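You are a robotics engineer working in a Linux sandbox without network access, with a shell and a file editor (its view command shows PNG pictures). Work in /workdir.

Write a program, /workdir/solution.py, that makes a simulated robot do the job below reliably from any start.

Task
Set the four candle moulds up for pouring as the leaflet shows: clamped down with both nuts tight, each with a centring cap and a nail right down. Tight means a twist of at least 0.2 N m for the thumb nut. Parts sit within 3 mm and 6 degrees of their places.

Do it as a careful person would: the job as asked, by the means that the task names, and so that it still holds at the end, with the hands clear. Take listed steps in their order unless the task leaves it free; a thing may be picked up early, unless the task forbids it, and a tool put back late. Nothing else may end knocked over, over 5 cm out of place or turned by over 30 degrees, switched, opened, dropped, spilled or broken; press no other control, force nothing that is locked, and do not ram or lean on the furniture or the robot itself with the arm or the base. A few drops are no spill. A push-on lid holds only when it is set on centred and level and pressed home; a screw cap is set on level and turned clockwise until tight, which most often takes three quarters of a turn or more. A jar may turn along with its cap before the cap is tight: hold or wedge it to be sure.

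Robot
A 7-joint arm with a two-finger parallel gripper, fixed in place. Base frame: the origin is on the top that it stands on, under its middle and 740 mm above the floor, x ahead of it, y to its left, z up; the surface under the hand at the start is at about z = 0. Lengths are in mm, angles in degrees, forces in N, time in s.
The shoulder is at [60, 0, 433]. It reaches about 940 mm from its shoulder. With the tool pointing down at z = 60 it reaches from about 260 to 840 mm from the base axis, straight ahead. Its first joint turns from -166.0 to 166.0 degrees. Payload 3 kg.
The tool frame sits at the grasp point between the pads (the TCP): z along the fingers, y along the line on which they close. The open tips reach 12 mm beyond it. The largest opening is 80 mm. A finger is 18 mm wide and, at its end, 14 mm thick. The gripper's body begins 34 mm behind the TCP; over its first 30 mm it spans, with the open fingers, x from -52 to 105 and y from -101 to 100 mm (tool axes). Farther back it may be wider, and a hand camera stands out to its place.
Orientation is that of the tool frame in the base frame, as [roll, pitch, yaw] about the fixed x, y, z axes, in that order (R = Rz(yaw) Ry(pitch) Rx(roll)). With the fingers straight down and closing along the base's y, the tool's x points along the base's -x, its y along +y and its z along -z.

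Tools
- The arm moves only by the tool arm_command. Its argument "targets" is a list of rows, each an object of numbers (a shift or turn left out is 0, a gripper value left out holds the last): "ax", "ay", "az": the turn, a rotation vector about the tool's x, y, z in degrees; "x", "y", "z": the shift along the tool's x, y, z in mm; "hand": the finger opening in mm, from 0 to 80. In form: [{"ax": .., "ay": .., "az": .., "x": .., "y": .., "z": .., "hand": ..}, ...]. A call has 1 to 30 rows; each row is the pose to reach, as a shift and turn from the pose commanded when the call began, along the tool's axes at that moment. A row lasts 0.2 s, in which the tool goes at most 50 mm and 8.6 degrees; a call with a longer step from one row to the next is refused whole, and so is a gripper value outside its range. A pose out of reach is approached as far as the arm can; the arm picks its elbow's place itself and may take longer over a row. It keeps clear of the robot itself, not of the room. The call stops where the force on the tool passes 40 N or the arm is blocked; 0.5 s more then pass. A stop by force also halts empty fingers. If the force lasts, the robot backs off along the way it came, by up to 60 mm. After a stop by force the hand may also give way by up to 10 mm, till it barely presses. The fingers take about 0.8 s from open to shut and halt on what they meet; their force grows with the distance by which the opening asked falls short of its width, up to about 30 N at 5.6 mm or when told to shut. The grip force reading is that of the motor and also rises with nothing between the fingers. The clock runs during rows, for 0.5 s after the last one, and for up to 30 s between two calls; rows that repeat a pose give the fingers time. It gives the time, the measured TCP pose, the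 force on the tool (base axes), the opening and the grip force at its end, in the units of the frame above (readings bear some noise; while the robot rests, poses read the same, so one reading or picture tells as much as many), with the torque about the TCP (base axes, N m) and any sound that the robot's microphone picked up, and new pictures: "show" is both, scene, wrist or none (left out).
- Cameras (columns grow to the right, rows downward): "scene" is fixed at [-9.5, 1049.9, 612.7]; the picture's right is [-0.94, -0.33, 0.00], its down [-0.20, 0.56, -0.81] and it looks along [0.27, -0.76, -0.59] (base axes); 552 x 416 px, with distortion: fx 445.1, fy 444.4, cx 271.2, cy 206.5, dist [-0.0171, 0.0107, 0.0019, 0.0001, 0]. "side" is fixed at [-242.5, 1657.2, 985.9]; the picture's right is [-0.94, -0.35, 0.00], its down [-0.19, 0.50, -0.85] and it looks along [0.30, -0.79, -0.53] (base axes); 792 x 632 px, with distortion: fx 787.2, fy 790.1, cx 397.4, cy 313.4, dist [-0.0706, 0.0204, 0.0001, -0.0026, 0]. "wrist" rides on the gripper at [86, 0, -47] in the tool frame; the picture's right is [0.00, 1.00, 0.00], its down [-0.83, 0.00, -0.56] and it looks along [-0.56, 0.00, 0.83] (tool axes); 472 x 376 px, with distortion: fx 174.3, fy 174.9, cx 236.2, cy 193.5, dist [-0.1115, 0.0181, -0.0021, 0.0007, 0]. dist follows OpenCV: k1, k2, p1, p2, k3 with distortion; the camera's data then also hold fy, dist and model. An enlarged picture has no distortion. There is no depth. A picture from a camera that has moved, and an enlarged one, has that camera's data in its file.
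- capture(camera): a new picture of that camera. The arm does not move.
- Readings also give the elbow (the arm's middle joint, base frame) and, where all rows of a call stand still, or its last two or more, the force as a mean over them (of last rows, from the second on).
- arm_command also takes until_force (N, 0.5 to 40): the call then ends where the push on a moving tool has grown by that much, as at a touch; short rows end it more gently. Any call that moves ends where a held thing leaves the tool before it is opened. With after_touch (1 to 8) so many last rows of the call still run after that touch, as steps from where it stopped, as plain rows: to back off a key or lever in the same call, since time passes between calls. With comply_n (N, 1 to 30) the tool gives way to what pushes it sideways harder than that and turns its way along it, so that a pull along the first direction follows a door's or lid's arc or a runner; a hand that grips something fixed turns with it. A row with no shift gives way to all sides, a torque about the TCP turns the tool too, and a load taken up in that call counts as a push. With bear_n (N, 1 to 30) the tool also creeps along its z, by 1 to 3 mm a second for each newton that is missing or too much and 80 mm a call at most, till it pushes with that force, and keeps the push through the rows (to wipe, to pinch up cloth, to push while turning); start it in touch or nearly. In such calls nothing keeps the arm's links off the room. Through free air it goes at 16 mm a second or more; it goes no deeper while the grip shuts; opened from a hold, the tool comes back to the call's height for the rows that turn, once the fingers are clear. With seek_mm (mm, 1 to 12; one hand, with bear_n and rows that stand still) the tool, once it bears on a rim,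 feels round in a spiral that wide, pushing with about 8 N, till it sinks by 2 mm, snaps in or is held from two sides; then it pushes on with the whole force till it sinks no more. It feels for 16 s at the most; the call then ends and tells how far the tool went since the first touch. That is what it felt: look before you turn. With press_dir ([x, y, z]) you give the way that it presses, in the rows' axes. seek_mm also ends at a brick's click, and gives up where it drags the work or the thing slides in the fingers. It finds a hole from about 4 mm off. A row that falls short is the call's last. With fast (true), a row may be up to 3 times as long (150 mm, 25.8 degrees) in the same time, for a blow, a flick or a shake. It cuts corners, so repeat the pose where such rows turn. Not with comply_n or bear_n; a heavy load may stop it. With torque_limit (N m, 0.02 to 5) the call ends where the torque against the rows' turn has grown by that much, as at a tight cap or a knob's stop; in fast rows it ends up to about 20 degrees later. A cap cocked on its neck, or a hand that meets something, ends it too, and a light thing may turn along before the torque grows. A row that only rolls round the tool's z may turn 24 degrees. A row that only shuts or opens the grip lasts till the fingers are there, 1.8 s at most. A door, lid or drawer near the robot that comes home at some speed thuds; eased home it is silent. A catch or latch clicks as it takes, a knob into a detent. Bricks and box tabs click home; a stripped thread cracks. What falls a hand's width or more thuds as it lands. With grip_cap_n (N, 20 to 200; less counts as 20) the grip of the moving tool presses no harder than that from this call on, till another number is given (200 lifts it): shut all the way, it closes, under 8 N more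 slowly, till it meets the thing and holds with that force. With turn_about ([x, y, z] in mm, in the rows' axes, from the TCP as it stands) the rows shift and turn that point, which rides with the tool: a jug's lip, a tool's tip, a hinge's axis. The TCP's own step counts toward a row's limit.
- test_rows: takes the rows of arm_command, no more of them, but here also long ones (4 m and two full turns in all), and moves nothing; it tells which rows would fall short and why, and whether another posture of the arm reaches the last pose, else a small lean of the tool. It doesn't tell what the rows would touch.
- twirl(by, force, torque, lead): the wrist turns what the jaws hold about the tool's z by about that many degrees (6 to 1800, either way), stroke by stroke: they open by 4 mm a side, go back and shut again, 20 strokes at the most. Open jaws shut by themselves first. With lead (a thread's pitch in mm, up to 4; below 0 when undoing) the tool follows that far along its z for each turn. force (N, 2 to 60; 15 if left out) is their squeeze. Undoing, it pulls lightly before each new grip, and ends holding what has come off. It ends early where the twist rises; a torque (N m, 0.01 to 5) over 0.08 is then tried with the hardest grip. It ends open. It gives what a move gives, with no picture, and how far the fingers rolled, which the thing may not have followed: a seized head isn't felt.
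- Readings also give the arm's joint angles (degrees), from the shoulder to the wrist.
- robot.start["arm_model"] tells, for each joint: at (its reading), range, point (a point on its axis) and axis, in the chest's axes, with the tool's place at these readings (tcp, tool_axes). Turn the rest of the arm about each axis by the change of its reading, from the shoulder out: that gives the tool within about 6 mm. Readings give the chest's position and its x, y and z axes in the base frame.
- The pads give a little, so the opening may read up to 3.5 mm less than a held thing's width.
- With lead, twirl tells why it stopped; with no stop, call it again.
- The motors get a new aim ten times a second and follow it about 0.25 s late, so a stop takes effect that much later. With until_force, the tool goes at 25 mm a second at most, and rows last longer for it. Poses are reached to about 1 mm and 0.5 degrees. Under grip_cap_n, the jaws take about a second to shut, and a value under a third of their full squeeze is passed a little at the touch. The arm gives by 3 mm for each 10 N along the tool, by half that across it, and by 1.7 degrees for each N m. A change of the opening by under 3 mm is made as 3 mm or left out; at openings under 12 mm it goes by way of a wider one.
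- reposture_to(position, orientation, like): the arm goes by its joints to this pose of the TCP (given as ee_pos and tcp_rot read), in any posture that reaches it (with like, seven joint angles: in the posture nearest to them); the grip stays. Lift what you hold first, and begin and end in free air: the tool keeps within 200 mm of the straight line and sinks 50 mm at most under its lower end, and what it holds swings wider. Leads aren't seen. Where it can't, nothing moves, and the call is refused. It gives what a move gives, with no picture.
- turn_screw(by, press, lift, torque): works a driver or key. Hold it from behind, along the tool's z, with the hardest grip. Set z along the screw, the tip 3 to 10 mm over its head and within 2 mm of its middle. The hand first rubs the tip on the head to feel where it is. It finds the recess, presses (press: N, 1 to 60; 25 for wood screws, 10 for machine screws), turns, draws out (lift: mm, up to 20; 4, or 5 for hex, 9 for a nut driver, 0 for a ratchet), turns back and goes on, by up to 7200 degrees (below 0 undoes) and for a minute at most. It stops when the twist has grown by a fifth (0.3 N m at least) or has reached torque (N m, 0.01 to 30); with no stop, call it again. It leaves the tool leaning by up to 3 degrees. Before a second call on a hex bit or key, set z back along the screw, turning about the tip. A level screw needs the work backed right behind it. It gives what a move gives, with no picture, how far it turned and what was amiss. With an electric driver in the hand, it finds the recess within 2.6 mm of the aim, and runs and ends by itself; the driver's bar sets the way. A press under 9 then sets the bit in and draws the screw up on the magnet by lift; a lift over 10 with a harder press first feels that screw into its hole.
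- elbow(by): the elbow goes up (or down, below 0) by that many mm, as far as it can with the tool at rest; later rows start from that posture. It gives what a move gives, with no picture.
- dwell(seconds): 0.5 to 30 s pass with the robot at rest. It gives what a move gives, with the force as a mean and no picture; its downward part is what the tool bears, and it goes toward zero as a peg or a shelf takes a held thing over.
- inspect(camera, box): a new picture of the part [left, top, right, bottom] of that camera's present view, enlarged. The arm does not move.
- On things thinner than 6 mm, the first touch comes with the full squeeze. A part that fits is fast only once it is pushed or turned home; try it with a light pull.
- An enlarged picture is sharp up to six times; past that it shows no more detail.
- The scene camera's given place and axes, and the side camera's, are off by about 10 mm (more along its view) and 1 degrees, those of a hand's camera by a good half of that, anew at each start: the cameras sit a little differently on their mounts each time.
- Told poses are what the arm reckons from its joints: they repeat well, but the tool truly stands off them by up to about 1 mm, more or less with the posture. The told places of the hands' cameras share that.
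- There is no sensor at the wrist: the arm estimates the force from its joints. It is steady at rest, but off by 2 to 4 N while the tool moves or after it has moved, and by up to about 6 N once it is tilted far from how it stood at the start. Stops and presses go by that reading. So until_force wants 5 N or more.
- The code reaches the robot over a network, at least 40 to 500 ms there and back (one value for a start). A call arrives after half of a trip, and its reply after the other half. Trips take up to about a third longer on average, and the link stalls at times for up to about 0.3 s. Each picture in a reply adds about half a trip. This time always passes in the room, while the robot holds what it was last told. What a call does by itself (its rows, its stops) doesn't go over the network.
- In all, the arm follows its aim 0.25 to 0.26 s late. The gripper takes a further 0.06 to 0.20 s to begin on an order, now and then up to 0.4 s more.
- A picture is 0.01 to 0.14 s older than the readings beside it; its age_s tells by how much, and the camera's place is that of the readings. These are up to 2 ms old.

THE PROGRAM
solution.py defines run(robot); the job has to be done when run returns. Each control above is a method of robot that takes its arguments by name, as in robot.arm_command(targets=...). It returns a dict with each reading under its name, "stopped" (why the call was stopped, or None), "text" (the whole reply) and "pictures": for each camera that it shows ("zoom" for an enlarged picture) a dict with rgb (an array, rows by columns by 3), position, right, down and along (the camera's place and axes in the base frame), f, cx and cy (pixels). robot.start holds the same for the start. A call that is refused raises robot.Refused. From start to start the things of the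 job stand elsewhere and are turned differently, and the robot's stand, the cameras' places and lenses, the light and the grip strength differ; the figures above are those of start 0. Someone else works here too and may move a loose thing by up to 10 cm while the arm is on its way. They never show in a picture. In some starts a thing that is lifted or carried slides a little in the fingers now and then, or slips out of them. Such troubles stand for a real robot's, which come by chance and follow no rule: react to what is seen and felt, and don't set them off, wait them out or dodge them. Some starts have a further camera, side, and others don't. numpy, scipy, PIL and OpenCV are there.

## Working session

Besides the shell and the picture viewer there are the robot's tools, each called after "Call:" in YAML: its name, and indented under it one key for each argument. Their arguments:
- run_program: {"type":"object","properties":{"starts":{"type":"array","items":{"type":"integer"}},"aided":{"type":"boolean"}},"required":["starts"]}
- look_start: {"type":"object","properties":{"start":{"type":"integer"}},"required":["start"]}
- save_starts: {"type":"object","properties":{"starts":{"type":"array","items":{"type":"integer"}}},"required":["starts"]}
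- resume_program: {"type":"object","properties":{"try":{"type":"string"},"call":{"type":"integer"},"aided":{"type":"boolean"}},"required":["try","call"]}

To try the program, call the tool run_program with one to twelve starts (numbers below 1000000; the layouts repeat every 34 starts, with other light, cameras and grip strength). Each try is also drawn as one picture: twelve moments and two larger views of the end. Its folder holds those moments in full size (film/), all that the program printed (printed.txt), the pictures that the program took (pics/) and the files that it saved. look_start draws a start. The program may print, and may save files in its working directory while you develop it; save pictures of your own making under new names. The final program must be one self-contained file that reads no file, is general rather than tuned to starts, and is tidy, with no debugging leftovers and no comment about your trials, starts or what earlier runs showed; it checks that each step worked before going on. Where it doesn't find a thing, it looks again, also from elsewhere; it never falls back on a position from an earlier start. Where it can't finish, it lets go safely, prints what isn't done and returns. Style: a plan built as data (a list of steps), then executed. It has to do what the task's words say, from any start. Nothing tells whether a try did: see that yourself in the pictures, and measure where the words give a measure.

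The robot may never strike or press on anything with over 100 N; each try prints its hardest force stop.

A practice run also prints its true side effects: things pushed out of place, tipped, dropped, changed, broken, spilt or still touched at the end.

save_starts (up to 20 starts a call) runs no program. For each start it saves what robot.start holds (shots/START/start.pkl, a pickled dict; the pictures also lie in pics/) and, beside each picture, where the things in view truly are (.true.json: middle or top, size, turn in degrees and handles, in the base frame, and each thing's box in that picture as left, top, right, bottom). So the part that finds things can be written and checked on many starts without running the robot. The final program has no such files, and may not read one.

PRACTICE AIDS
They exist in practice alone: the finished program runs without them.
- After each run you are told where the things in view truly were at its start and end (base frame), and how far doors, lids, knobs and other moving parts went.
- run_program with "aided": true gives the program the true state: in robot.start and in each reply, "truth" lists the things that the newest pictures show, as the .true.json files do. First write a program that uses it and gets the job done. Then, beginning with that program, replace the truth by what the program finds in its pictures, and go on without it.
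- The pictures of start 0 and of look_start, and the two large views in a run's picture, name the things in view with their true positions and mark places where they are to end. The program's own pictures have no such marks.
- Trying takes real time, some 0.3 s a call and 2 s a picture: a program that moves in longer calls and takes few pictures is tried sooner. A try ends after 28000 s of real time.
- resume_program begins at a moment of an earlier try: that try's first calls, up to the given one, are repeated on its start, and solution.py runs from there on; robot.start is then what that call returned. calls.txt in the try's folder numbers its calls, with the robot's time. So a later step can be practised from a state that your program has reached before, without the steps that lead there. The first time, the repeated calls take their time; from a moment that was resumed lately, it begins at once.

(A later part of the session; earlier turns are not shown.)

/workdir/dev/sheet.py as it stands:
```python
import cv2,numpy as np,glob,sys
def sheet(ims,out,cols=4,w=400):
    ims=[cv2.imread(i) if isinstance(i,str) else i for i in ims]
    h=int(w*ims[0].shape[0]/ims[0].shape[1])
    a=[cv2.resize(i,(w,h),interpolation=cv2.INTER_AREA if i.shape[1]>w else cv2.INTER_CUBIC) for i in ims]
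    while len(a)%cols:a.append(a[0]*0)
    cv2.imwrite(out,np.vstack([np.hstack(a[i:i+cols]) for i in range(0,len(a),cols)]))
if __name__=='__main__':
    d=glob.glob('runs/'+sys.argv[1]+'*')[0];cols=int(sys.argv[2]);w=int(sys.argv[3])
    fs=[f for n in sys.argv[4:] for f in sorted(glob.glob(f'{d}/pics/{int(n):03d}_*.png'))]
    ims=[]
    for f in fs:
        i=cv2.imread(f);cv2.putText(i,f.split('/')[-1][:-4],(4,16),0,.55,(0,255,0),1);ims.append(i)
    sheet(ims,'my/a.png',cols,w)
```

```bash
cd /workdir && cat src/s5_planning.py src/s6_arm.py
```

```text
# ---------------------------------------------------------------------------------------- planning

FINGERS_DOWN = np.diag([1.0, -1.0, -1.0, 1.0])
PAD_MIDDLE = 3
TALLEST = 100  # The hand swings above this height, so it misses things that have been moved.
BERTH = 17  # The room that the hand keeps from things as it swings past.
SPARE = 13  # How much wider than a part the fingers open.
SHUT = 1.2  # Fingers that are closer than this hold nothing.
LEANS = np.array([0, 8, 15, 25, 35, 45, 55, 65, 80, 90, 100, 120, 135, 155, 180])


def grip_pose(height, yaw, lean=0):
    """The tool with its pads at a height on the z axis and its camera toward yaw.

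    A lean above zero tips the hand away from the camera's side.
    """
    return at(0, 0, height, yaw) @ FINGERS_DOWN @ pitched(lean) @ at(z=-PAD_MIDDLE)


def lean_of(T):
    return 180 - tilt_of(T)


def is_level(T):
    """Whether the two fingers are at about the same height."""
    return abs(T[2, 1]) < 0.27


class Grasp(NamedTuple):
    cost: float
    T: np.ndarray  # The tool's pose.
    width: float
    least: float  # The fingers haven't got the part if they close further than this.
    leeway: float  # How much higher the pads may sit.
    aside: float = 0  # How far the hand stands off the part, which the closing fingers draw in.

    @property
    def opening(self):
        return self.width + SPARE + 2 * abs(self.aside)


def square_holds(part):
    """Grasps with the pads square on a part, so that it stays as it is."""
    downhill = heading(part.T[2, :2]) if tilt_of(part.T) > 5 else 0
    kind, leans = part.kind, np.unique(wrapped(np.r_[LEANS, -LEANS]))
    least = max((1 - kind.give) * min(width for _, width, _ in kind.holds) - 3, SHUT)
    for rank, (height, width, leeway) in enumerate(kind.holds):
        shifts = spread(leeway - 0.5, 4) if 45 < tilt_of(part.T) < 160 else [0]
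        for yaw, lean, shift in grid(range(0, 360, 15), leans, shifts):
            T = part.T @ grip_pose(height + shift, downhill + yaw, lean)
            yield Grasp(rank + abs(shift) / 10, T, width, least, leeway - abs(shift), kind.slide)


def rough_holds(part):
    """Grasps from any side, which let a part turn as it will; they serve to move it elsewhere."""
    for yaw, lean in grid(range(0, 360, 15), (0, 15, -15, 30, -28, 45, 60)):
        T = at(*part.middle) @ grip_pose(0, yaw, lean)
        x, y, _ = abs(apply(inv(T), part.skin)).T
        width = 2 * y[x < 16].max()
        yield Grasp(width / 10, T, width, SHUT, 10, 26)


def grasps(part, holds, bodies):
    """Those of the holds that leave the pads room among these bodies, easiest first."""
    near = [body for body in bodies if body.distance(part.skin).min() < 30] + [part]
    pads, found = np.vstack([piece.skin(4) for piece in gripper(4.5)[0:6:3]]), []
    for hold in holds:
        if lean_of(hold.T) < 68 and is_level(hold.T):
            rises = np.arange(0, hold.leeway, 0.5)
            points = apply(hold.T, pads + np.sign(pads) * [0, hold.width / 2, 0])
            gaps = clearance(near, (points + rises[:, None, None] * UP).reshape(-1, 3))
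            found += [hold._replace(cost=hold.cost + lean_cost(hold.T) + np.sqrt(abs(aside)) / 2,
                                    T=raised(hold.T, rise) @ at(y=aside), aside=aside)
                      for rise in rises[gaps.reshape(len(rises), -1).min(1) > 1.1][:1]
                      for aside in spread(hold.aside, 13)]
    return sorted((grasp for grasp in found if grasp.opening <= 80), key=lambda grasp: grasp.cost)


def lean_cost(T):
    return lean_of(T) / 40 + (lean_of(T) / 60) ** 2


def lowest(T, load=None):
    """The height of the lowest point of the hand and its load, a body posed in the tool frame."""
    return apply(T, np.vstack([HAND.skin, load.skin]) if load else HAND.skin)[:, 2].min()


def aloft(T, load=None):
    """The pose straight above this one from which the hand may swing."""
    return raised(T, max(TALLEST + BERTH + 11 - lowest(T, load), 0))


def shortfall(value, least, ample):
    """A cost that is 0 from ample up, 1 at least, and infinite below that."""
    return np.where(value < least, np.inf, (np.maximum(ample - value, 0) / (ample - least)) ** 2)


class Space:
    """The free space among a set of bodies; jams are postures to be shunned."""

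    def __init__(self, bodies, jams):
        self.cloud, self.jams = np.vstack([body.skin for body in bodies]), jams
        sparse = self.cloud[np.unique(self.cloud // 12, axis=0, return_index=True)[1]]
        self.tree, self.sparse_tree, self.known = cKDTree(self.cloud), cKDTree(sparse), {}

    def near(self, T, middle, radius):
        return apply(inv(T), self.cloud[self.tree.query_ball_point(apply(T, middle), radius)])

    def hand_gaps(self, T, opening):
        """The room left round the fingers, and round the rest of the hand."""
        points = self.near(T, (20, 0, -50), 160)
        points = points[(points[:, 2] < 40) & (points[:, 0] > -80)]
        gaps = []
        for piece in gripper(opening) + HAND_FITTINGS:
            middle = apply(T, (*piece.centre, (piece.z0 + piece.z1) / 2))
            height = middle[2] - abs(T[2, :3]) @ (*piece.size, (piece.z1 - piece.z0) / 2)
            gaps.append(min(piece.distance(points).min(initial=25), height))
        return min(gaps[:6]), min(gaps[6:])

    def body_gap(self, shape, T):
        return shape.distance(self.near(T, shape.middle, shape.radius + 25)).min(initial=25)

    def arm_gaps(self, frames):
        gaps = self.sparse_tree.query(ball_centres(frames, ARM_BALLS), distance_upper_bound=115)[0]
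        return (gaps - ARM_BALLS[:, 4]).min(1) - 3

    def posture_costs(self, joints):
        frames = frames_of(joints)
        awkward = ((np.minimum(joints[:, 1], 0) / 70) ** 2 + (joints[:, 2] / 110) ** 2
                   + (joints[:, 4] / 150) ** 2)
        stretched = shortfall(joints[:, 3], 36, 55)
        flipped = np.interp(abs(joints[:, 4]), (55, 90, 115, 135), (0, 4.5, 4.5, 3.5))
        jammed = sum(4 * (abs(joints - jam)[:, :6].max(1) < 25) for jam in self.jams)
        return (awkward + stretched + flipped + jammed
                + 1.5 * shortfall(room_to_limits(joints), 3, 24).sum(1)
                + 3 * shortfall(self_clearance(frames), 14, 50)
                + 3 * shortfall(self.arm_gaps(frames), 12, 50))

    def ways_through(self, poses):
        """The postures from which the tool can go straight through these poses, and their costs."""
        first = joints = postures(poses[0])
        cost = np.zeros(len(first))
        for start, goal in zip([None, *poses], poses):
            if not len(cost):
                break
            if start is not None:
                joints = follow(joints, start, goal)
                cost[norm(frames_of(joints)[:, 7, :3, 3] - goal[:3, 3], axis=1) > 1] = np.inf
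            cost = cost + self.posture_costs(joints) / len(poses)
            keep = np.isfinite(cost)
            first, joints, cost = first[keep], joints[keep], cost[keep]
        return first, cost

    def hand_cost(self, poses, opening):
        fingers, hand = np.transpose([self.hand_gaps(T, opening) for T in poses])
        return (1.5 * shortfall(fingers, 0.5, 5) + 2 * shortfall(hand, 4, 18)).max()

    def recall(self, method, poses, *arguments):
        """What a method gives for these poses, worked out once for all that are nearly the same."""
        rounded = np.rint(np.array(poses)[:, :3] * [12, 12, 12, 0.7]).astype(int)
        key = method.__name__, rounded.tobytes(), arguments
            self.known[key] = method(poses, *arguments)

    def cheapest(self, options, opening, present, bound=np.inf):
        """The best of these (cost, poses, label) options, as (total cost, posture, label)."""
        best = (bound, None, None)
        for cost, poses, label in sorted(options, key=lambda option: option[0]):
            if cost < best[0]:
                cost += self.recall(self.hand_cost, poses, opening)
            if cost < best[0]:
                first, costs = self.recall(self.ways_through, poses)
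                costs = cost + costs + 0.5 * abs(first - present).max(1, initial=0) / 180
                if costs.min(initial=np.inf) < best[0]:
                    best = (costs.min(), first[costs.argmin()], label)
        return best

    def gap(self, T, opening, load):
        """The room left round a swinging hand and its load."""
        carried = self.body_gap(load.shape, T @ load.T) if load else np.inf
        return min(carried, *self.hand_gaps(T, opening), lowest(T, load) - TALLEST)

    def is_clear(self, start, goal, opening, load):
        """Whether the arm can swing between two postures; it may be tight only near the ends."""
        n = 2 + int(abs(goal - start).max() / 1.2)
        frames = frames_of(np.linspace(start, goal, n))
        for gaps in (self_clearance(frames), self.arm_gaps(frames)):
            if gaps[0] < -20:  # The mast stands in the hollow of the forearm, which the balls fill.
                gaps = gaps[np.argmax(gaps > 13):]
            if gaps.min() < min(11, gaps[0] - 2):
                return False
        tools, needed = frames[:, 7], BERTH
        for end in tools[[0, -1]]:
            away = norm(tools[:, :3, 3] - end[:3, 3], axis=1)
            needed = np.minimum(needed, self.gap(end, opening, load) - 1 + away / 8)
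        return all(self.gap(tools[k], opening, load) >= needed[k]
                   for k in sorted(range(n), key=lambda k: k % 8))

    def stopovers(self, start, goal, opening, load):
        """Postures beside the start of a swing, and above its two ends and its middle."""
        yield from (start + turn * np.eye(7)[0] for turn in (-25, 25)
                    if abs(start[0] + turn) < LIMITS[1, 0])
        level = frames_of([start, goal])[:, 7, 2, 3].max()
        for joints in np.linspace(start, goal, 3):
            T = frames_of(joints)[0, 7]
            for rise, out in grid((5, 35, 70, 120, 190), (0, 50, -50, 120)):
                above = at(*out * unit(T[:2, 3] - SHOULDER[:2]), level + rise - T[2, 3]) @ T
                choices, costs = self.ways_through([above])
                if len(choices) and self.gap(above, opening, load) > BERTH + 1:
                    yield choices[np.argmin(costs + norm(choices - joints, axis=1) / 10)]

    def route(self, start, goal, opening, load):
        """Postures that lead clear of everything to the goal, over a higher way where need be."""
        if self.is_clear(start, goal, opening, load):
            return [goal]
        nodes = np.array([start, goal, *self.stopovers(start, goal, opening, load)])
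        lengths = norm(nodes[:, None] - nodes, axis=2) + 8 * (1 - np.eye(len(nodes)))
        queue, reached = [(0, 0, (0,))], set()
        while queue:
            _, length, way = heapq.heappop(queue)
            end = way[-1]
            if end in reached or end and not self.is_clear(*nodes[list(way[-2:])], opening, load):
                continue
            if end == 1:
                return nodes[list(way[1:])]
            reached.add(end)
            for k in set(range(len(nodes))) - reached:
                longer = length + lengths[end, k]
                heapq.heappush(queue, (longer + lengths[k, 1], longer, (*way, k)))
        raise NoWay("the arm has no clear way there")
# --------------------------------------------------------------------------------------- the robot


class Arm:
    """The robot's controls in terms of poses in the base frame."""

    def __init__(self, robot):
        self.robot, self.reading = robot, robot.start
        pictures = robot.start["pictures"]
        self.cameras = {name: Camera(picture) for name, picture in pictures.items()}
        self.camera = self.cameras["wrist"]
        self.mount = inv(self.told) @ told_pose(pictures["wrist"])
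        self.aim = self.told  # The pose that is commanded, as the robot reckons it.
        self.load = None  # The held part, posed in the tool frame.
        self.clue = self.T  # Near where a part was last lost.
        self.jams = []  # The postures in which the arm has been blocked.

    @property
    def told(self):
        rotation = Rotation.from_euler("xyz", self.reading["tcp_rot"], degrees=True)
        return pose(rotation.as_matrix(), self.reading["ee_pos"])

    @property
    def T(self):
        return deviation(tuple(self.joints), self.camera.joint_errors) @ self.told

    @property
    def joints(self):
        return np.array(self.reading["joint angles"], float)

    @property
    def opening(self):
        return self.reading["width"]

    def call(self, control, aim=None, **arguments):
        """Calls a control; aim is the pose that it leaves commanded unless it is stopped."""
        try:
            reply = getattr(self.robot, control)(**arguments)
        except self.robot.Refused as refusal:
            raise NoWay(f"{control} was refused: {refusal}") from refusal
        if "ee_pos" in reply:
            slipped = abs(reply["width"] - self.opening) > 2 or reply["grasp_force"] < 5
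            self.reading = reply
            arrived = aim is not None and norm(motion_of(inv(aim) @ self.told)) < 2.5
            self.aim = aim if arrived and not reply["stopped"] else self.told
            if "blocked" in (reply["stopped"] or "") or "robot's body" in reply["text"]:
                self.jams.append(self.joints)
            if self.load and slipped:
                self.report_slip()
        return reply

    def report_slip(self):
        """Shuts the fingers again to learn whether a load that has slipped is still there."""
        load, self.load, self.clue = self.load, None, self.T
        self.set_opening(0)
        if self.opening < SHUT:
            raise Setback(f"the {load.kind.name} has left the fingers")
        self.load = load
        raise Setback(f"the {load.kind.name} has slipped in the fingers")

    def rows(self, steps, hand=None, **options):
        rows = [dict(zip(("x", "y", "z", "ax", "ay", "az"), map(float, step))) for step in steps]
        if hand is not None:
            rows = [dict(row, hand=float(hand)) for row in rows]
        return self.call("arm_command", self.aim @ motion(steps[-1]), targets=rows, **options)

    def move(self, T, step=20, **options):
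        """Goes straight to T, by step mm a row."""
        way = motion_of(inv(self.aim) @ T @ inv(self.T) @ self.told)
        n = min(1 + int(max(norm(way[:3]) / step, norm(way[3:]) / 7)), 30)
        return self.rows([way * (k + 1) / n for k in range(n)], **options)

    def feel(self, T, force, step=5):
        """Goes slowly toward T; tells whether something was met on the way."""
        return bool(self.move(T, step, until_force=force)["stopped"])

    def lift(self, by):
        if self.move(raised(self.T, by))["stopped"]:
            raise Setback("the hand was stopped on its way up")

    def rise(self):
        """Goes straight up to where the hand may swing."""
        by = aloft(self.T, self.load)[2, 3] - self.T[2, 3]
        if by > 3:
            self.lift(by)

    def set_opening(self, opening):
        if abs(opening - self.opening) > 1.5:
            self.rows(np.zeros((2, 6)), hand=np.clip(opening, 0, 80))

    def swing(self, joints, splits=2):
        """Goes by the joints to this posture; a short stretch that is refused is gone straight."""
        start, T = self.T, frames_of(joints)[0, 7]
        angles = Rotation.from_matrix(T[:3, :3]).as_euler("xyz", degrees=True)
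        try:
            reply = self.call("reposture_to", T, position=T[:3, 3].tolist(),
                              orientation=angles.tolist(), like=joints.tolist())
        except NoWay:
            if splits:
                self.swing((self.joints + joints) / 2, splits - 1)
                return self.swing(joints, splits - 1)
            reply = self.move(T, 10)
            if reply["stopped"]:
                self.move(start, 10)
        if reply["stopped"] or norm(motion_of(inv(T) @ self.T)) > 15:
            raise Setback(f"the arm fell short: {reply['stopped']}")

    def screens(self):
        hand = Body(Shape(30, *gripper(self.opening)), self.T)
        return [hand, self.load.moved(self.T)] if self.load else [hand]

    def glance(self, name):
        """A camera's whole picture."""
        picture = self.call("capture", camera=name)["pictures"][name]
        return View(picture, self.cameras[name], self.joints, self.screens())

    def enlarge(self, box):
        reply = self.call("inspect", camera="wrist", box=[int(v) for v in box])
        return View(reply["pictures"]["zoom"], self.camera, self.joints, self.screens())

    def box_round(self, points):
        return self.camera.box_round(apply(inv(self.T @ self.mount @ self.camera.error), points))

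    def look(self, points):
        """The wrist camera's picture, enlarged to these points."""
        return self.enlarge(self.box_round(points))

    def look_closely(self, points):
        """Four overlapping pictures that together show these points."""
        low, high = np.reshape(self.box_round(points), (2, 2))
        corners = low + grid((0, 0.4), (0, 0.4)) * (high - low)
        return [self.enlarge(np.r_[corner, corner + 0.6 * (high - low)]) for corner in corners]
```

```bash
cd /workdir && cat src/s7_bench.py; cat dev/mock.py; cat dev/dbg.py
```

```text
# --------------------------------------------------------------------------------------- the bench

# Shares of a thing's edges that have to be seen where it is thought to be.
FAINT, POSSIBLE, LIKELY, SURE, CERTAIN = 0.35, 0.42, 0.5, 0.6, 0.68
ORIGIN = np.eye(4)


class Bench:
    """What is known of the things round the robot, and the looking that keeps it true."""

    def __init__(self, arm):
        self.arm = arm
        self.fixtures, self.boards, self.fences = [Body(STAND, ORIGIN)], [], []
        self.plate, self.fitted, self.loose = None, {}, []
        self.yard = None  # Spots among the kit and just before it, to set parts down on.
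        self.search_sides = cycle([(-70, 70), (0, 150), (-130, 20), (-30, 110), (-100, 130)])

    @property
    def assembly(self):
        return [self.plate, *self.fitted.values()] if self.plate else []

    def bodies(self, *without):
        return [body for body in self.fixtures + self.boards + self.assembly + self.loose
                if body not in without]

    def space(self, *without):
        return Space(self.bodies(*without) + self.fences, self.arm.jams)

    def stock(self, kind):
        return [part for part in self.loose if part.kind is kind]

    def missing(self, kind):
        parts = [*self.loose, *self.fitted.values(), self.arm.load]
        return kind.number - sum(part.kind is kind for part in parts if part)

    def free_spots(self, part):
        """A few level spots with room for a part, far from tall things and in easy reach."""
        bodies, cloud = self.bodies(part), self.space(part).cloud
        spots = np.vstack([self.yard, self.yard + BOARD_TOP * UP])
        rim = Prism(0, 1, part.shape.radius + 8).skin(8) * [1, 1, 0]
        for size, height in ((1, -1), (1, 2), (1.5, 14)):
            gaps = clearance(bodies, (spots[:, None] + size * rim + height * UP).reshape(-1, 3))
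            spots = spots[(height * gaps.reshape(-1, len(rim)) > 0).all(1)]
        room = cKDTree(cloud[abs(cloud[:, 2] - 80) < 45, :2]).query(spots[:, :2])[0]
        ease = np.minimum(room, 160) - abs(norm((spots - SHOULDER)[:, :2], axis=1) - 450) / 4
        return spots[peaks(ease, spots, 90, 4)]

    def travel(self, joints):
        if joints is None:
            raise NoWay("the arm can't get there")
        self.arm.rise()
        for stage in self.space().route(self.arm.joints, joints, self.arm.opening, self.arm.load):
            self.arm.swing(stage)

    def stand_over(self, point, distance, side):
        """Brings the camera over a point; side 0 has it look from the robot's side."""
        self.arm.rise()
        if not self.arm.load:
            self.arm.set_opening(80)
        sight_line = self.arm.mount[:3, 3] + distance * pitched(-20)[:3, 2]
        side += heading(SHOULDER - point)
        options = []
        for yaw, lean in grid(spread(165, 15), (0, 15, -15, 30, -30)):
            T = at(*point, side + yaw) @ FINGERS_DOWN @ pitched(lean) @ at(*-sight_line)
            options.append((abs(yaw) / 40 + abs(lean) / 20, [T], None))
        self.travel(self.space().cheapest(options, self.arm.opening, self.arm.joints)[1])

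    def tour(self, point, distance, sides):
        """Stops the camera over a point at each of these sides that the arm can get to."""
        for side in sides:
            with suppress(NoWay):
                self.stand_over(point, distance, side)
                yield

    def spot_plate(self):
        """Finds the cooling plate roughly, with whichever camera shows it."""
        spots = square(SHOULDER, 850, 7)
        spots = spots[abs(norm((spots - SHOULDER)[:, :2], axis=1) - 500) < 350]
        rests = [at(yaw=yaw) for yaw in range(0, 180, 6)]
        for name in sorted(self.arm.cameras):
            found = sightings([self.arm.glance(name)], [Body(PLATE, ORIGIN)], rests, spots, 7,
                              most=3, rise=15)
            if found and found[0][0] > 0.58:
                self.plate = Body(PLATE, flattened(found[0][1]))
                return
        self.arm.lift(50)
        raise Setback("no camera shows the cooling plate")

    def riders(self, base):
        """The plate or a board, with all that is on it."""
        parts = [part for part in self.loose if base.distance([part.middle * [1, 1, 0] + UP]) < 0]
        return (self.assembly if base is self.plate else [base]) + parts

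    def shift(self, base, T):
        change = flattened(T) @ inv(base.T)
        for body in self.riders(base):
            body.T = change @ body.T

    def trace(self, base, views, half, rise=0):
        """Where these views show the plate or a board, within half of where it was, if they do."""
        found = sightings(views, [body.moved(inv(base.T)) for body in self.riders(base)],
                          [at(yaw=yaw_of(base.T) + yaw) for yaw in spread(60, 3)],
                          square(base.middle, half, 5), 5, self.fixtures, most=4, rise=rise)
        return [T for share, T in found[:1] if share > POSSIBLE]

    def circle(self):
        """Takes the camera round, high over the plate, and stops at three sides."""
        for side in (-110, 0, 110):
            yield from self.tour(apply(self.plate.T, (side / 2, 0, 0)), 400, [side])

    def review(self):
        """Finds the plate and the boards again, as someone may have moved them."""
        bases = [self.plate, *self.boards]
        views = [[self.arm.look(around([base], 100)) for base in bases] for _ in self.circle()]
        for base, its_views in zip(bases, zip(*views)):
            for T in self.trace(base, its_views, 130):
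                self.shift(base, T)

    def find_boards(self, views):
        self.boards = []
        for shape, period in ((RACK, 360), (BOARD, 180)):
            rests = [at(yaw=yaw) for yaw in range(0, period, 4)]
            spots = square(self.plate.middle, 360, 6)
            spots = spots[self.fixtures[0].distance(spots + 80 * UP) > 60]
            found = [Body(shape, flattened(T)) for share, T in
                     sightings(views, [Body(shape, ORIGIN)], rests, spots, 6, self.bodies())
                     if share > POSSIBLE]
            found = [board for board in found if not any(map(board.overlaps, self.bodies()))]
            if not found:
                raise Setback("a board of parts wasn't found")
            self.boards.append(found[0])

    def fence_off(self, views):
        """Keeps the arm off the leaflet, the walls and whatever lies beyond the boards."""
        rack = self.boards[0].T
        corners = apply(inv(rack), np.vstack([board.skin for board in self.boards]))
        (left, front, _), (right, back, _) = corners.min(0), corners.max(0)
        self.yard = apply(rack, grid(np.arange(left + 40, right, 20),
                                     np.arange(front - 90, back, 20), [0]))
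        lean = motion([0, 0, 0, 62, 0, 0])
        slope = Shape(8, block((left, right), (0, 300), (-1, 0)))
        beyond = [block((left - 300, right + 230), (back + 210, back + 220), (0, 900)),
                  block((right + 220, right + 230), (front - 500, back + 220), (0, 900)),
                  block((right + 100, right + 220), (front - 60, back), (0, 100)),
                  block((left - 300, left - 110), (front, back), (0, 50))]
        self.fences = [Body(slope, rack @ at(y=back + 25) @ lean), Body(Shape(10, *beyond), rack)]
        rests = [at(yaw=yaw_of(rack) + yaw) @ LEAFLET.resting(lean) for yaw in spread(21, 3)]
        spots = apply(rack, grid(np.arange(left, right, 8), back + np.arange(30, 160, 8), [0]))
        self.fences += [Body(LEAFLET, T) for share, T in
                        sightings(views, [Body(LEAFLET, ORIGIN)], rests, spots, 8, most=4)[:1]
                        if share > CERTAIN]

    def align(self, views, half, least):
        """Fits the wrist camera to these views of the plate, and checks that they then agree."""
        sights = [(view, T) for view in views for T in self.trace(self.plate, [view], half, 10)]
        if len(sights) < 2:
            raise Setback("the cooling plate isn't where it seemed to be")
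        calibrate(self.arm.camera, self.plate, sights, self.fixtures)
        if support([view for view, _ in sights], [self.plate], self.fixtures) < least:
            raise Setback("the pictures of the cooling plate don't agree")

    def map_out(self):
        """Finds the plate and the boards, fits the wrist camera, and gives views of the boards."""
        arm, wide, close, tiles = self.arm, [], [], []
        self.plate, self.boards, self.fences, self.loose = None, [], [], []
        arm.camera.reset()
        arm.lift(max(330 - arm.T[2, 3], 1))
        self.spot_plate()
        for _ in self.circle():
            wide.append(arm.enlarge([0, 0, *arm.camera.size]))
            close.append(arm.look(around([self.plate], 50)))
        self.align(close, 80, SURE)
        self.find_boards(wide)
        self.fence_off(wide)
        for _ in self.tour(self.plate.T[:3, 3], 215, (120, 0, -120)):
            close.append(arm.look(around([self.plate], 10)))
        for board, sides in zip(self.boards, ((-70, 70), (70, -70))):
            for _ in self.tour(board.T[:3, 3], 330, sides):
                close.append(arm.look(around([self.plate], 10)))
                tiles += arm.look_closely(around([board], 35))
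        self.align(close, 10, CERTAIN)
        for board in self.boards:
            change, share = locate(tiles, [board], board.T, [12, 12, 0, 0, 0, 3],
                                   [3, 3, 0, 0, 0, 1], self.fixtures, step=3)
            if share < FAINT:
                raise Setback("a board of parts isn't where it seemed to be")
            board.T = change @ board.T
        return tiles

    def survey(self):
        """Finds the whole kit."""
        tiles = self.map_out()
        spots = np.vstack([footings(self.bodies(), board.middle, 190, 3) for board in self.boards])
        for kind in KINDS:
            self.take_stock(kind, tiles, spots, trusted=SURE)
            if sum(map(self.missing, KINDS[:KINDS.index(kind) + 1])) > 3:
                raise Setback("too many parts are missing from the boards")

    def part_at(self, kind, T):
        """A part as it is seen; a lying nail, whose shadow belies its height, is laid down."""
        if kind is NAILS and abs(tilt_of(T) - 90) < 9:
            T = settled(Body(NAIL, T), self.bodies())
        return Part(kind, T)

    def rating(self, part, views):
        """How well these views bear a part out.

        It should rest on something, and a nail mustn't be a stretch of some longer edge.
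        """
        others = self.bodies(part)
        gap = clearance(others, part.skin).min()
        if gap < -4 or any(part.overlaps(other, 4) for other in others):
            return -1
        share = support(views, [part], others)
        if part.kind is NAILS:
            slides = np.array([part.T @ at(z=by) @ inv(part.T) for by in (-50, 50)])
            head = ratings(views, [Body(NAIL_HEAD, part.T)], ORIGIN[None], 0.5, others + [part])[0]
            beyond = ratings(views, [part], slides, 0.2).max()
            share = min(0.08 + share, 0.45 + share - beyond, 0.2 + head)
        return share - 0.03 * np.clip(abs(gap) - 1.5, 0, 6)

    def candidates(self, kind, views, spots, step, tilts, least, guesses):
        """The parts that these views seem to show, with their ratings; the fullest fit is first."""
        model, others = Body(kind.shape, ORIGIN), self.bodies()
        bare = [view.without(others) for view in views]
        found = sightings(bare, [model], kind.rests(tilts, step), spots, step, others,
                          most=10 + 4 * self.missing(kind), rise=21 * any(tilts))
        poses = [*guesses, *(T for _, T in found)]
        if any(tilts):
            poses += [T @ at(*2 * kind.shape.middle) @ pitched(180) for T in poses]
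        parts = []
        for T in poses:
            change, _ = locate(views, [model.moved(T)], T @ at(*kind.shape.middle),
                               [2, 2, 6, 0, 0, 0], [2, 2, 2, 3, 3, 3 * kind.keyed], others, 2, 1)
            parts.append(self.part_at(kind, change @ T))
        shares = [self.rating(part, views) for part in parts]
        sizes = [sum(len(view.edges_of([part], others)[0]) for view in views) for part in parts]
        middles = np.array([part.middle for part in parts])
        best = peaks(shares * np.sqrt(sizes), middles, 0.7 * kind.shape.radius, 8)
        return [(shares[k], parts[k]) for k in best if shares[k] > least]

    def take_stock(self, kind, views, spots, guesses=(), trusted=1):
        """Searches these views for the missing parts of a kind: standing ones, then fallen ones.

        Each is examined from near by, unless it stands and is rated over trusted.
        """
        standing = [0]
        if kind is NAILS:
            standing = []
            guesses = [*guesses, *(self.boards[0].T @ at(*sleeve, BOARD_TOP) for sleeve in SLEEVES)]
        for tilts, least in ((standing, SURE), ([0, *kind.tilts], POSSIBLE)):
            found = self.candidates(kind, views, spots, 3, tilts, least, guesses)
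            for share, part in found[:self.missing(kind) + 2]:
                if self.missing(kind) and not any(map(part.overlaps, self.loose)):
                    plain = tilts is standing and share > trusted
                    self.loose += [part] if plain else self.examine(part)
            if not self.missing(kind):
                return

    def examine(self, part):
        """Looks at a supposed part from near by; gives it, as it lies, in a list if it is there."""
        kind, radius = part.kind, part.shape.radius
        views = [self.arm.look(around([part], 15 + radius / 3))
                 for _ in self.tour(part.middle, 170 + radius, (-100, 0, 100))]
        step = max(1.5, radius / 25)
        area = part.middle, 6 + radius / 2, step
        spots = np.vstack([square(*area, [part.skin[:, 2].min()]), footings(self.bodies(), *area)])
        found = self.candidates(kind, views, spots, step, [0, *kind.tilts], LIKELY, [part.T])
        return [part for _, part in found[:1]]

    def search(self, kind, guesses=()):
        """Looks for missing parts: where one was lost, over the kit, and then all round it."""
        places = [T[:3, 3] for T in (self.arm.clue, self.plate.T, *(b.T for b in self.boards))]
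        places = [places[k] * [1, 1, 0] for k in peaks(-norm(places - places[0], axis=1),
                                                       np.array(places)[:, :2], 50, 4)]
        for distance in (330, 430):
            sides = next(self.search_sides)
            for centre in places:
                views = [view for _ in self.tour(centre, distance, sides)
                         for view in self.arm.look_closely(square(centre, distance / 2, 50))]
                area = self.bodies(*self.fixtures), centre, 0.6 * distance, 3
                spots = np.vstack([footings(*area), perches(*area, 0.7 * kind.shape.radius)])
                self.take_stock(kind, views, spots, guesses)
                if not self.missing(kind):
                    return
            self.review()

    def sight(self, part):
        """Corrects a loose part's pose from where the hand is; forgets it if it is gone."""
        last, turn, fallen = part.T, np.degrees(2 / part.shape.radius), tilt_of(part.T) > 5
        tip = 5 if fallen and part.kind is not NAILS else 0.7
        turn *= fallen or part.kind.keyed
        for level in (0, BOARD_TOP):
            if not fallen and abs(last[2, 3] - level) < 4:
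                part.T = raised(last, level - last[2, 3])
        view = self.arm.look(around([part], 12))
        change, share = locate([view], [part], at(*part.middle), [6, 6, 0, 0, 0, turn],
                               [3, 3, 0.3, tip, tip, turn], self.bodies(part))
        if share < LIKELY:
            self.review()
            if norm(motion_of(inv(last) @ part.T)) < 5:
                self.loose.remove(part)
                self.arm.clue = last
            raise Setback(f"the {part.kind.name} isn't where it was")
        part.T = change @ part.T
        return part.T @ inv(last)

    def sight_assembly(self, view, place):
        """Corrects the plate's pose from a view of a place on it; gives the change there."""
        views, others = [view], self.bodies(*self.assembly)
        for widen in (len(view.edges_of(self.assembly, others)[0]) < 130, True):
            if widen:
                views = [view, self.arm.look(around(self.assembly, 10))]
            change, share = locate(views, self.assembly, place, [4, 4, 0, 0, 0, 1],
                                   [2, 2, 1, 0, 0, 0.4], others)
            if share > POSSIBLE:
                self.shift(self.plate, change @ self.plate.T)
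                return change
        self.review()
        raise Setback("the cooling plate isn't where it was")
from off import *
import lib,traceback
KN={'single mould':MOULDS,'centring cap':CAPS,'long nail':NAILS,'clamp plate':CLAMPS,'thumb nut':NUTS}
class R:
    class Refused(Exception):pass
    def __init__(s,k):
        s.start=pickle.load(open(f'shots/{k}/start.pkl','rb'));s.q=np.array(s.start['joint angles'],float);s.w=80;s.swings=0;s.notes=[];s.step="survey";s.deg=0
    def rep(s,**k):
        T=frames_of(s.q)[0,7];return {'ee_pos':T[:3,3],'tcp_rot':show(T)[3:],'joint angles':s.q,'width':s.w,'stopped':None,'text':'','grasp_force':20,**k}
    def reposture_to(s,like,**k): s.deg+=abs(s.q-like).max();s.q=np.array(like);s.swings+=1;s.notes+=[f"<{s.step[-7:]}:{s.q[4]:.0f}>"]*int(abs(s.q[4])>80);return s.rep()
    def arm_command(s,targets,**k):
        r=targets[-1];T=frames_of(s.q)[0,7];s.q=follow(s.q,T,T@motion([r[a] for a in('x','y','z','ax','ay','az')]))[0]
        if 'hand' in r: s.w=r['hand'] or s.next
        return s.rep()
    def twirl(s,**k):return s.rep(stopped='torque asked')
def make(k):
    r=R(k);f=Fitter(r);b=f.bench;t=json.load(open(f'shots/{k}/pics/000_scene.true.json'))['things']
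    N=[x for x in t if x['name']=='long nail'];c=np.mean([n['centre'] for n in N],0);rack=at(c[0],c[1],0,N[0]['yaw'])@at(y=46)
    Cs=[x for x in t if x['name']=='centring cap'];y=np.median([x['yaw'] for x in Cs])
    mid=np.median([apply(at(*x['centre'][:2],0,y),o) for x,o in zip(Cs,[(82,100,0),(0,100,0),(-82,100,0),(-82,5,0)])],0)
    b.boards=[Body(RACK,rack),Body(BOARD,at(*mid,y))];b.fence_off([])
    for x in t:
        if x['name']=='cooling plate':b.plate=Body(PLATE,at(*x['centre'][:2],0,x['yaw']))
        elif x['tilt']>5:b.loose.append(Part(KN[x['name']],at(*x['centre'][:2],0,yaw_of(rack)-90+(k%5-2)*5)@NUT.resting(pitched(x['tilt']))))
        else:b.loose.append(Part(KN[x['name']],at(*x['centre'][:2],x['foot_top_z'][0],x['yaw'])))
    keep=b.boards,b.fences,b.loose;b.boards,b.fences,b.loose=[],[],[]
    f.arm.lift(max(330-f.arm.T[2,3],1));n=[len(list(b.circle()))]
    b.boards,b.fences=keep[:2]
    n.append(len(list(b.tour(b.plate.T[:3,3],215,(120,0,-120)))))
    for board, sides in zip(b.boards, ((-70, 70), (70, -70))):n.append(len(list(b.tour(board.T[:3, 3], 330, sides))))
    b.loose=keep[2];r.notes+=[] if n==[3,3,2,2] else [f'SURVEY{n}']
    f.arm.look=lambda *a,**k:None;b.sight=lambda *a,**k:I;b.sight_assembly=lambda *a,**k:I;f.sight_load=lambda *a:True;f.check=lambda *a:0;lib.locate=lambda *a,**k:(I,1)
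    on=f.over_nut
    def over(seat):n=b.fitted[seat.name];n.T=flattened(n.T,68);return on(seat)
    f.over_nut=over
    return r,f
if __name__=='__main__':
  for k in map(int,sys.argv[1:]):
    r,f=make(k);o=[];t0=time.time();bg=f.best_grasp
    def best(part,holds,goals,*a):
        p=bg(part,holds,goals,*a);r.next=p and p[0].width;o.append(part.kind.name[:2]+('%d'%round(lean_of(p[0].T)) if p else 'X')+('w' if p and p[0].width>50 else '')+('s%d'%abs(p[0].aside) if p and p[0].aside else '')+('?' if a else '')+('(%.0f)'%p[0].cost if p and p[0].cost>4 else ''));return p
    f.best_grasp=best
    for name,step,a in build_plan(f.bench.plate):
        if step is Fitter.check:continue
        r.step=name
        try:step(f,*a)
        except Setback as e:
            if 'off its height' in str(e):continue
            o.append(f'FAIL {name}: {e}');break
        except Exception:o.append(traceback.format_exc()[-500:]);break
    print(k,' '.join(x for x in o if x[2:]!='0'),'|',''.join(r.notes),r.swings,int(r.deg),'%.0fs'%(time.time()-t0),flush=True)
import warnings;warnings.filterwarnings('ignore','Gimbal')
import time, pickle, sys, traceback
np.set_printoptions(precision=2,suppress=True,linewidth=200)
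NC=[0];TRUTH=[None]
_log=open('log.txt','w');_print=print
def log(*a): _print(*a,file=_log,flush=True)
def print(*a): log('!!',*a);_print(f'#{NC[0]}',*a)
def show(T): return np.r_[T[:3,3],Rotation.from_matrix(T[:3,:3]).as_euler('xyz',degrees=True)].round(1)
class Proxy:
    def __init__(s,r):s.r=r;s.start=r.start;s.Refused=r.Refused
    def __getattr__(s,control):
        def f(**a):
            NC[0]+=1
            try:r=getattr(s.r,control)(**a)
            except s.Refused as e:
                log(f'#{NC[0]} REFUSED',control,e,np.array(a.get('like',0)));raise
            if r.get('truth'):TRUTH[0]=r['truth']
            if 'ee_pos' in r:
                extra=[l for l in r['text'].split('\n') if not l.startswith('stopped') and l.split(':')[0] not in ('time_s','ee_pos','tcp_rot','ft_force','torque','width','grasp_force','joint angles','elbow',"joints allow a turn about the tool's z of",'chest position','chest axes','mean force','stopped','stops so far')]
                o={k:(np.round(v,2).tolist()) for k,v in a.items() if k not in('targets','position','orientation','like')}
                if 'targets' in a:o['to']=[round(v) for v in a['targets'][-1].values()]
                if 'like' in a:o['dq']=int(abs(np.array(r['joint angles'])-a['like']).max())
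                log(f'#{NC[0]}',control[:5],o,'t',r['time_s'],r['ee_pos'],'F',r['ft_force'],'w',r['width'],r['grasp_force'],np.round(r['joint angles']).astype(int).tolist(),r['torque'] if control=='twirl' or 'torque_limit' in a else '',(r['stopped'] or '').split(';')[0].replace('the force on the tool changed by as much as was asked','touch'),extra or '')
            return r
        return f
def draw(view,group,others=(),name=None,S=2):
    im=cv2.resize(view.rgb[:,:,::-1],None,fx=S,fy=S,interpolation=cv2.INTER_CUBIC)
    for u in view.project(view.edges_of(group,others)[0])[0]: cv2.circle(im,tuple(int(v) for v in ((u+.5)*S-.5)*8),10,(0,255,0),-1,cv2.LINE_AA,3)
    if name: cv2.imwrite(f'd{NC[0]:04d}_{name}.jpg',im,[1,70])
    return im
_locate=locate
def locate(views,group,frame,spans,play,others=(),*a,**k):
    ch,s=_locate(views,group,frame,spans,play,others,*a,**k);who=sys._getframe(1).f_code.co_name
    if who not in('sightings','candidates'):
        log('  ',who,'#%d'%NC[0],'%.2f'%s,*(['n%d'%len(views[0].edges_of(group,others)[0])] if who=='sight_assembly' else []),motion_of(inv(frame)@ch@frame).round(1),show(ch@group[0].T))
        if s<.62:draw(views[0],[b.moved(ch) for b in group],others,who)
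    return ch,s
_sightings=sightings
def sightings(views,group,rests,*a,**k):
    t=time.process_time();f=_sightings(views,group,rests,*a,**k);n=[n for n,v in globals().items() if v is group[0].shape][0]
    if n in('PLATE','RACK','BOARD','LEAFLET'):log('   sightings',n,'%.0fs'%(time.process_time()-t),*['%.2f %s %d;'%(s,T[:2,3].round().astype(int),yaw_of(T)) for s,T in f[:3]])
    return f
_cand=Bench.candidates
def cand(self,kind,views,spots,step,tilts,least,*a):
    t=time.process_time();f=_cand(self,kind,views,spots,step,tilts,.2,*a)
    log('   cand',kind.name,'#%d'%NC[0],len(views),len(tilts),'%.0fs'%(time.process_time()-t),*['%.2f %s %d;'%(s,p.middle.round().astype(int),tilt_of(p.T)) for s,p in f[:5]])
    if len(views)==3 and f:cv2.imwrite(f'd{NC[0]:04d}_exam.jpg',np.hstack([cv2.resize(draw(v,[f[0][1]],self.bodies()),(520,420)) for v in views]),[1,70])
    return [x for x in f if x[0]>least]
Bench.candidates=cand
_ratings=ratings
def ratings(*a,**k):
    r=_ratings(*a,**k)
    if sys._getframe(1).f_code.co_name=='check':log('   check',a[1][0].kind.name,r)
    return r
_calibrate=calibrate
def calibrate(c,p,v,o):
    _calibrate(c,p,v,o);log('   cal',motion_of(c.error),show(p.T),np.array([support([x],[p],o) for x,_ in v]),np.array(c.joint_errors))
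_best=Fitter.best_grasp
def best(self,part,holds,goals,*a):
    t=time.process_time();r=_best(self,part,holds,goals,*a)
    log('   grasp',holds.__name__[:5],part.kind.name,part.middle.round(),'tilt %d'%tilt_of(part.T),len(goals),'%.0fs'%(time.process_time()-t),r and ('lean %d'%lean_of(r[0].T),show(inv(part.T)@r[0].T).tolist(),r[0].width,float(r[0].aside),'%.1f'%r[0].cost));return r
Fitter.best_grasp=best
_attempt=attempt
SHAPES={id(v):n for n,v in list(globals().items()) if isinstance(v,Shape)}
STATES=[]
def snapshot(f,name):
    b=f.bench;p=lambda x:x and (SHAPES.get(id(x.shape)) or (x.shape.step,[vars(q) for q in x.shape.prisms]),x.T)
    STATES.append(dict(name=name,call=NC[0],error=f.arm.camera.error,je=f.arm.camera.joint_errors,joints=f.arm.joints,plate=p(b.plate),fitted={k:p(v) for k,v in b.fitted.items()},load=p(f.arm.load),**{k:[p(x) for x in getattr(b,k)] for k in('boards','fences','loose')}))
    pickle.dump(STATES,open('states.pkl','wb'))
def attempt(f,name,*a,**k):
_ts=Bench.take_stock
def ts(self,kind,views,*a,**k):
    class F:bench=self;arm=self.arm
    snapshot(F,'stock '+kind.name);return _ts(self,kind,views,*a,**k)
Bench.take_stock=ts
_run=run
def run(robot):
    try:_run(Proxy(robot))
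    except Exception:print(traceback.format_exc()[-900:])
```

```bash
cd /workdir && cat dev/rep.py dev/sec.sh dev/off.py; grep -n "^==" runs/025_start152/log.txt; grep -n "grasp \|^!!" runs/025_start152/log.txt | cut -c1-200 | tail -50; ls my/keep/152 | tail -5; ls runs/025_start152
```

```text
from off import *
import lib,os,re
class Run:
    def __init__(s,name):
        s.dir=f'/workdir/runs/{name}';s.k=int(name.split('start')[1]);d=f'/workdir/my/keep/{s.k}'
        d=d if os.path.isdir(d) else s.dir+'/pics'
        fs=sorted((f for f in glob.glob(d+'/*.png') if '/000_' not in f),key=lambda f:int(os.path.basename(f).split('_')[0]))
        n=[int(l.split()[0]) for l in open(s.dir+'/calls.txt') if 'inspect' in l or 'capture' in l]
        for k in re.findall(r'#(\d+) REFUSED',open(s.dir+'/log.txt').read()):n=[x+(x>=int(k)) for x in n]
        assert len(n)==len(fs),(len(n),len(fs));s.files=dict(zip(n,fs))
        s.states=pickle.load(open(s.dir+'/states.pkl','rb'));s.w={0:80};s.q={0:(0,)*7}
        for l in open(s.dir+'/log.txt'):
            m=re.match(r'#(\d+) .* w (\S+) \S+ \[([-0-9, ]+)\]',l)
            if m:s.w[int(m[1])]=float(m[2]);s.q[int(m[1])]=eval(m[3])
    def fitter(s,call):
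        S=[x for x in s.states if x['call']<=call][-1];f=Fitter(Rob(s.k));b=f.bench
        def un(x):
            if not x:return x
            n,T=x
            if not isinstance(n,str):return Body(Shape(n[0],*[Prism(p['z0'],p['z1'],p['size'],p['centre'],p['holes']) for p in n[1]]),T)
            sh=getattr(lib,n);k=[k for k in KINDS if k.shape is sh]
            return Part(k[0],T) if k else Body(sh,T)
        b.plate=un(S['plate']);b.fitted={k:un(v) for k,v in S['fitted'].items()}
        for k in('boards','fences','loose'):setattr(b,k,[un(x) for x in S[k]])
        f.arm.camera.error=S['error'];f.arm.camera.joint_errors=S.get('je',(0,)*7);s.f=f;return f
    def view(s,call):k=max(k for k in s.w if k<=call);return pic(s.files[call],s.f.arm,s.w[k],s.q[k])
    def last(s,call,n):return [s.view(c) for c in [c for c in s.files if c<=call][-n:]]
def montage(ims,cols,w=400,name='b'):
    ims=[cv2.resize(i,(w,int(w*.8))) for i in ims];ims+=[ims[0]*0]*(-len(ims)%cols)
    cv2.imwrite(f'/workdir/my/{name}.png',np.vstack([np.hstack(ims[i:i+cols]) for i in range(0,len(ims),cols)]))
sec () 
{ 
    awk "/== fit $2 /{p=1;print;next} /^== /{p=0} p" runs/$1/log.txt | grep -v repos | sed -E "s/'until_force': /uf/; s/arm_c //; s/'to': //; s/ t [0-9.]+ / /; s/ \[[-0-9]+, [-0-9]+, [-0-9]+, [-0-9]+, [-0-9]+, [-0-9]+, [-0-9]+\] / /; s/, /,/g; s/  +/ /g; s/stopped in row/r/" | cut -c1-${3:-130}
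}
import sys,pickle,json,time,glob;sys.path.insert(0,'/workdir/dev')
from lib import *
from sheet import sheet
np.set_printoptions(precision=2,suppress=True,linewidth=200)
I=np.eye(4)
def show(T): return np.r_[T[:3,3],Rotation.from_matrix(T[:3,:3]).as_euler('xyz',degrees=True)]
def draw(view,group,others=(),S=2):
    im=cv2.resize(view.rgb[:,:,::-1],None,fx=S,fy=S,interpolation=cv2.INTER_CUBIC)
    if group:
        for u in view.project(view.edges_of(group,others)[0])[0]: cv2.circle(im,tuple(int(v) for v in ((u+.5)*S-.5)*8),8,(0,255,0),-1,cv2.LINE_AA,3)
    return im
class C: error=np.eye(4)
def unpack(d,cam,opening=80):
    M=d['matrix'];T=d['told']
    return View(dict(rgb=d['rgb'],f=M[0,0],fy=M[1,1],cx=M[0,2]+.5,cy=M[1,2]+.5,position=T[:3,3],right=T[:3,0],down=T[:3,1],along=T[:3,2]),cam,[Body(Shape(30,*gripper(opening)),d['hand'])])
def load(f):
    d=pickle.load(open(f,'rb'));cam=C();cam.error=d['error']
    for k,v in d.items():
        if isinstance(v,list):d[k]=[unpack(x,cam) for x in v]
        elif isinstance(v,dict):d[k]=unpack(v,C() if k=='scene' else cam)
    return d
class Rob:
    class Refused(Exception):pass
    def __init__(s,k):s.start=pickle.load(open(f'/workdir/shots/{k%34}/start.pkl','rb'))
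def pic(f,arm,opening=80,q=(0,)*7):
    d=json.load(open(f[:-4]+'.json'));d['rgb']=cv2.imread(f)[:,:,::-1]
    return View(d,arm.camera,q,[Body(Shape(30,*gripper(opening)),told_pose(d)@inv(arm.mount))])
1:== find the parts #0 ['103668', '49264'] cpu 0
39:== fit mould 1 #41 ['295144', '93568'] cpu 131
59:== fit mould 2 #57 ['295144', '94016'] cpu 138
80:== fit mould 3 #74 ['295144', '94016'] cpu 145
101:== fit mould 4 #91 ['295144', '94128'] cpu 152
122:== check the moulds #108 ['295144', '94156'] cpu 165
132:== make room round the plate #114 ['295144', '94156'] cpu 165
148:== fit clamp plate #127 ['295144', '94808'] cpu 181
171:== fit nut 1 #146 ['295144', '94812'] cpu 184
218:== fit nut 2 #183 ['295144', '94816'] cpu 193
267:== let go #183 ['295144', '94816'] cpu 257
172:   grasp squar nut [210. 568.  17.] tilt 1 24 6s ('lean 23', [-0.9, 0.9, 16.2, 180.0, 25.0, 135.0], 25, 0.0, '4.1')
219:   grasp squar nut [236. 424.  17.] tilt 0 24 2s None
220:   grasp squar nut [236. 424.  17.] tilt 0 48 2s None
221:   grasp rough nut [236. 424.  17.] tilt 0 48 2s None
222:!! fit nut 2: no nut was found that the hand can take
223:   grasp squar nut [236. 424.  17.] tilt 0 24 2s None
224:   grasp squar nut [236. 424.  17.] tilt 0 48 2s None
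225:   grasp rough nut [236. 424.  17.] tilt 0 48 2s None
226:!! fit nut 2: no nut was found that the hand can take
227:   grasp squar nut [236. 424.  17.] tilt 0 24 2s None
228:   grasp squar nut [236. 424.  17.] tilt 0 48 2s None
229:   grasp rough nut [236. 424.  17.] tilt 0 48 2s None
230:!! fit nut 2: no nut was found that the hand can take
231:   grasp squar nut [236. 424.  17.] tilt 0 24 2s None
232:   grasp squar nut [236. 424.  17.] tilt 0 48 2s None
233:   grasp rough nut [236. 424.  17.] tilt 0 48 2s None
234:!! fit nut 2: no nut was found that the hand can take
235:   grasp squar nut [236. 424.  17.] tilt 0 24 2s None
236:   grasp squar nut [236. 424.  17.] tilt 0 48 2s None
237:   grasp rough nut [236. 424.  17.] tilt 0 48 2s None
238:!! fit nut 2: no nut was found that the hand can take
239:   grasp squar nut [236. 424.  17.] tilt 0 24 2s None
240:   grasp squar nut [236. 424.  17.] tilt 0 48 2s None
241:   grasp rough nut [236. 424.  17.] tilt 0 48 2s None
242:!! fit nut 2: no nut was found that the hand can take
243:   grasp squar nut [236. 424.  17.] tilt 0 24 2s None
244:   grasp squar nut [236. 424.  17.] tilt 0 48 2s None
245:   grasp rough nut [236. 424.  17.] tilt 0 48 2s None
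246:!! fit nut 2: no nut was found that the hand can take
247:   grasp squar nut [236. 424.  17.] tilt 0 24 2s None
248:   grasp squar nut [236. 424.  17.] tilt 0 48 2s None
249:   grasp rough nut [236. 424.  17.] tilt 0 48 2s None
250:!! fit nut 2: no nut was found that the hand can take
251:   grasp squar nut [236. 424.  17.] tilt 0 24 2s None
252:   grasp squar nut [236. 424.  17.] tilt 0 48 2s None
253:   grasp rough nut [236. 424.  17.] tilt 0 48 2s None
254:!! fit nut 2: no nut was found that the hand can take
255:   grasp squar nut [236. 424.  17.] tilt 0 24 2s None
256:   grasp squar nut [236. 424.  17.] tilt 0 48 2s None
257:   grasp rough nut [236. 424.  17.] tilt 0 48 2s None
258:!! fit nut 2: no nut was found that the hand can take
259:   grasp squar nut [236. 424.  17.] tilt 0 24 2s None
260:   grasp squar nut [236. 424.  17.] tilt 0 48 2s None
261:   grasp rough nut [236. 424.  17.] tilt 0 48 2s None
262:!! fit nut 2: no nut was found that the hand can take
263:   grasp squar nut [236. 424.  17.] tilt 0 24 2s None
264:   grasp squar nut [236. 424.  17.] tilt 0 48 2s None
265:   grasp rough nut [236. 424.  17.] tilt 0 48 2s None
266:!! fit nut 2: no nut was found that the hand can take
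269:!! Not done: fit nut 2, run nut 2 down, run nut 1 down, tighten nut 1, tighten nut 2, tighten nut 1, tighten nut 2, fit cap 1, fit cap 2, fit cap 3, fit cap 4, fit nail 1, fit nail 2, fit nail 3, 
204_zoom.png
206_zoom.json
206_zoom.png
212_zoom.json
212_zoom.png
calls.txt
d0168_sight_load.jpg
film
film.png
log.txt
pics
printed.txt
solution.py
states.pkl
```

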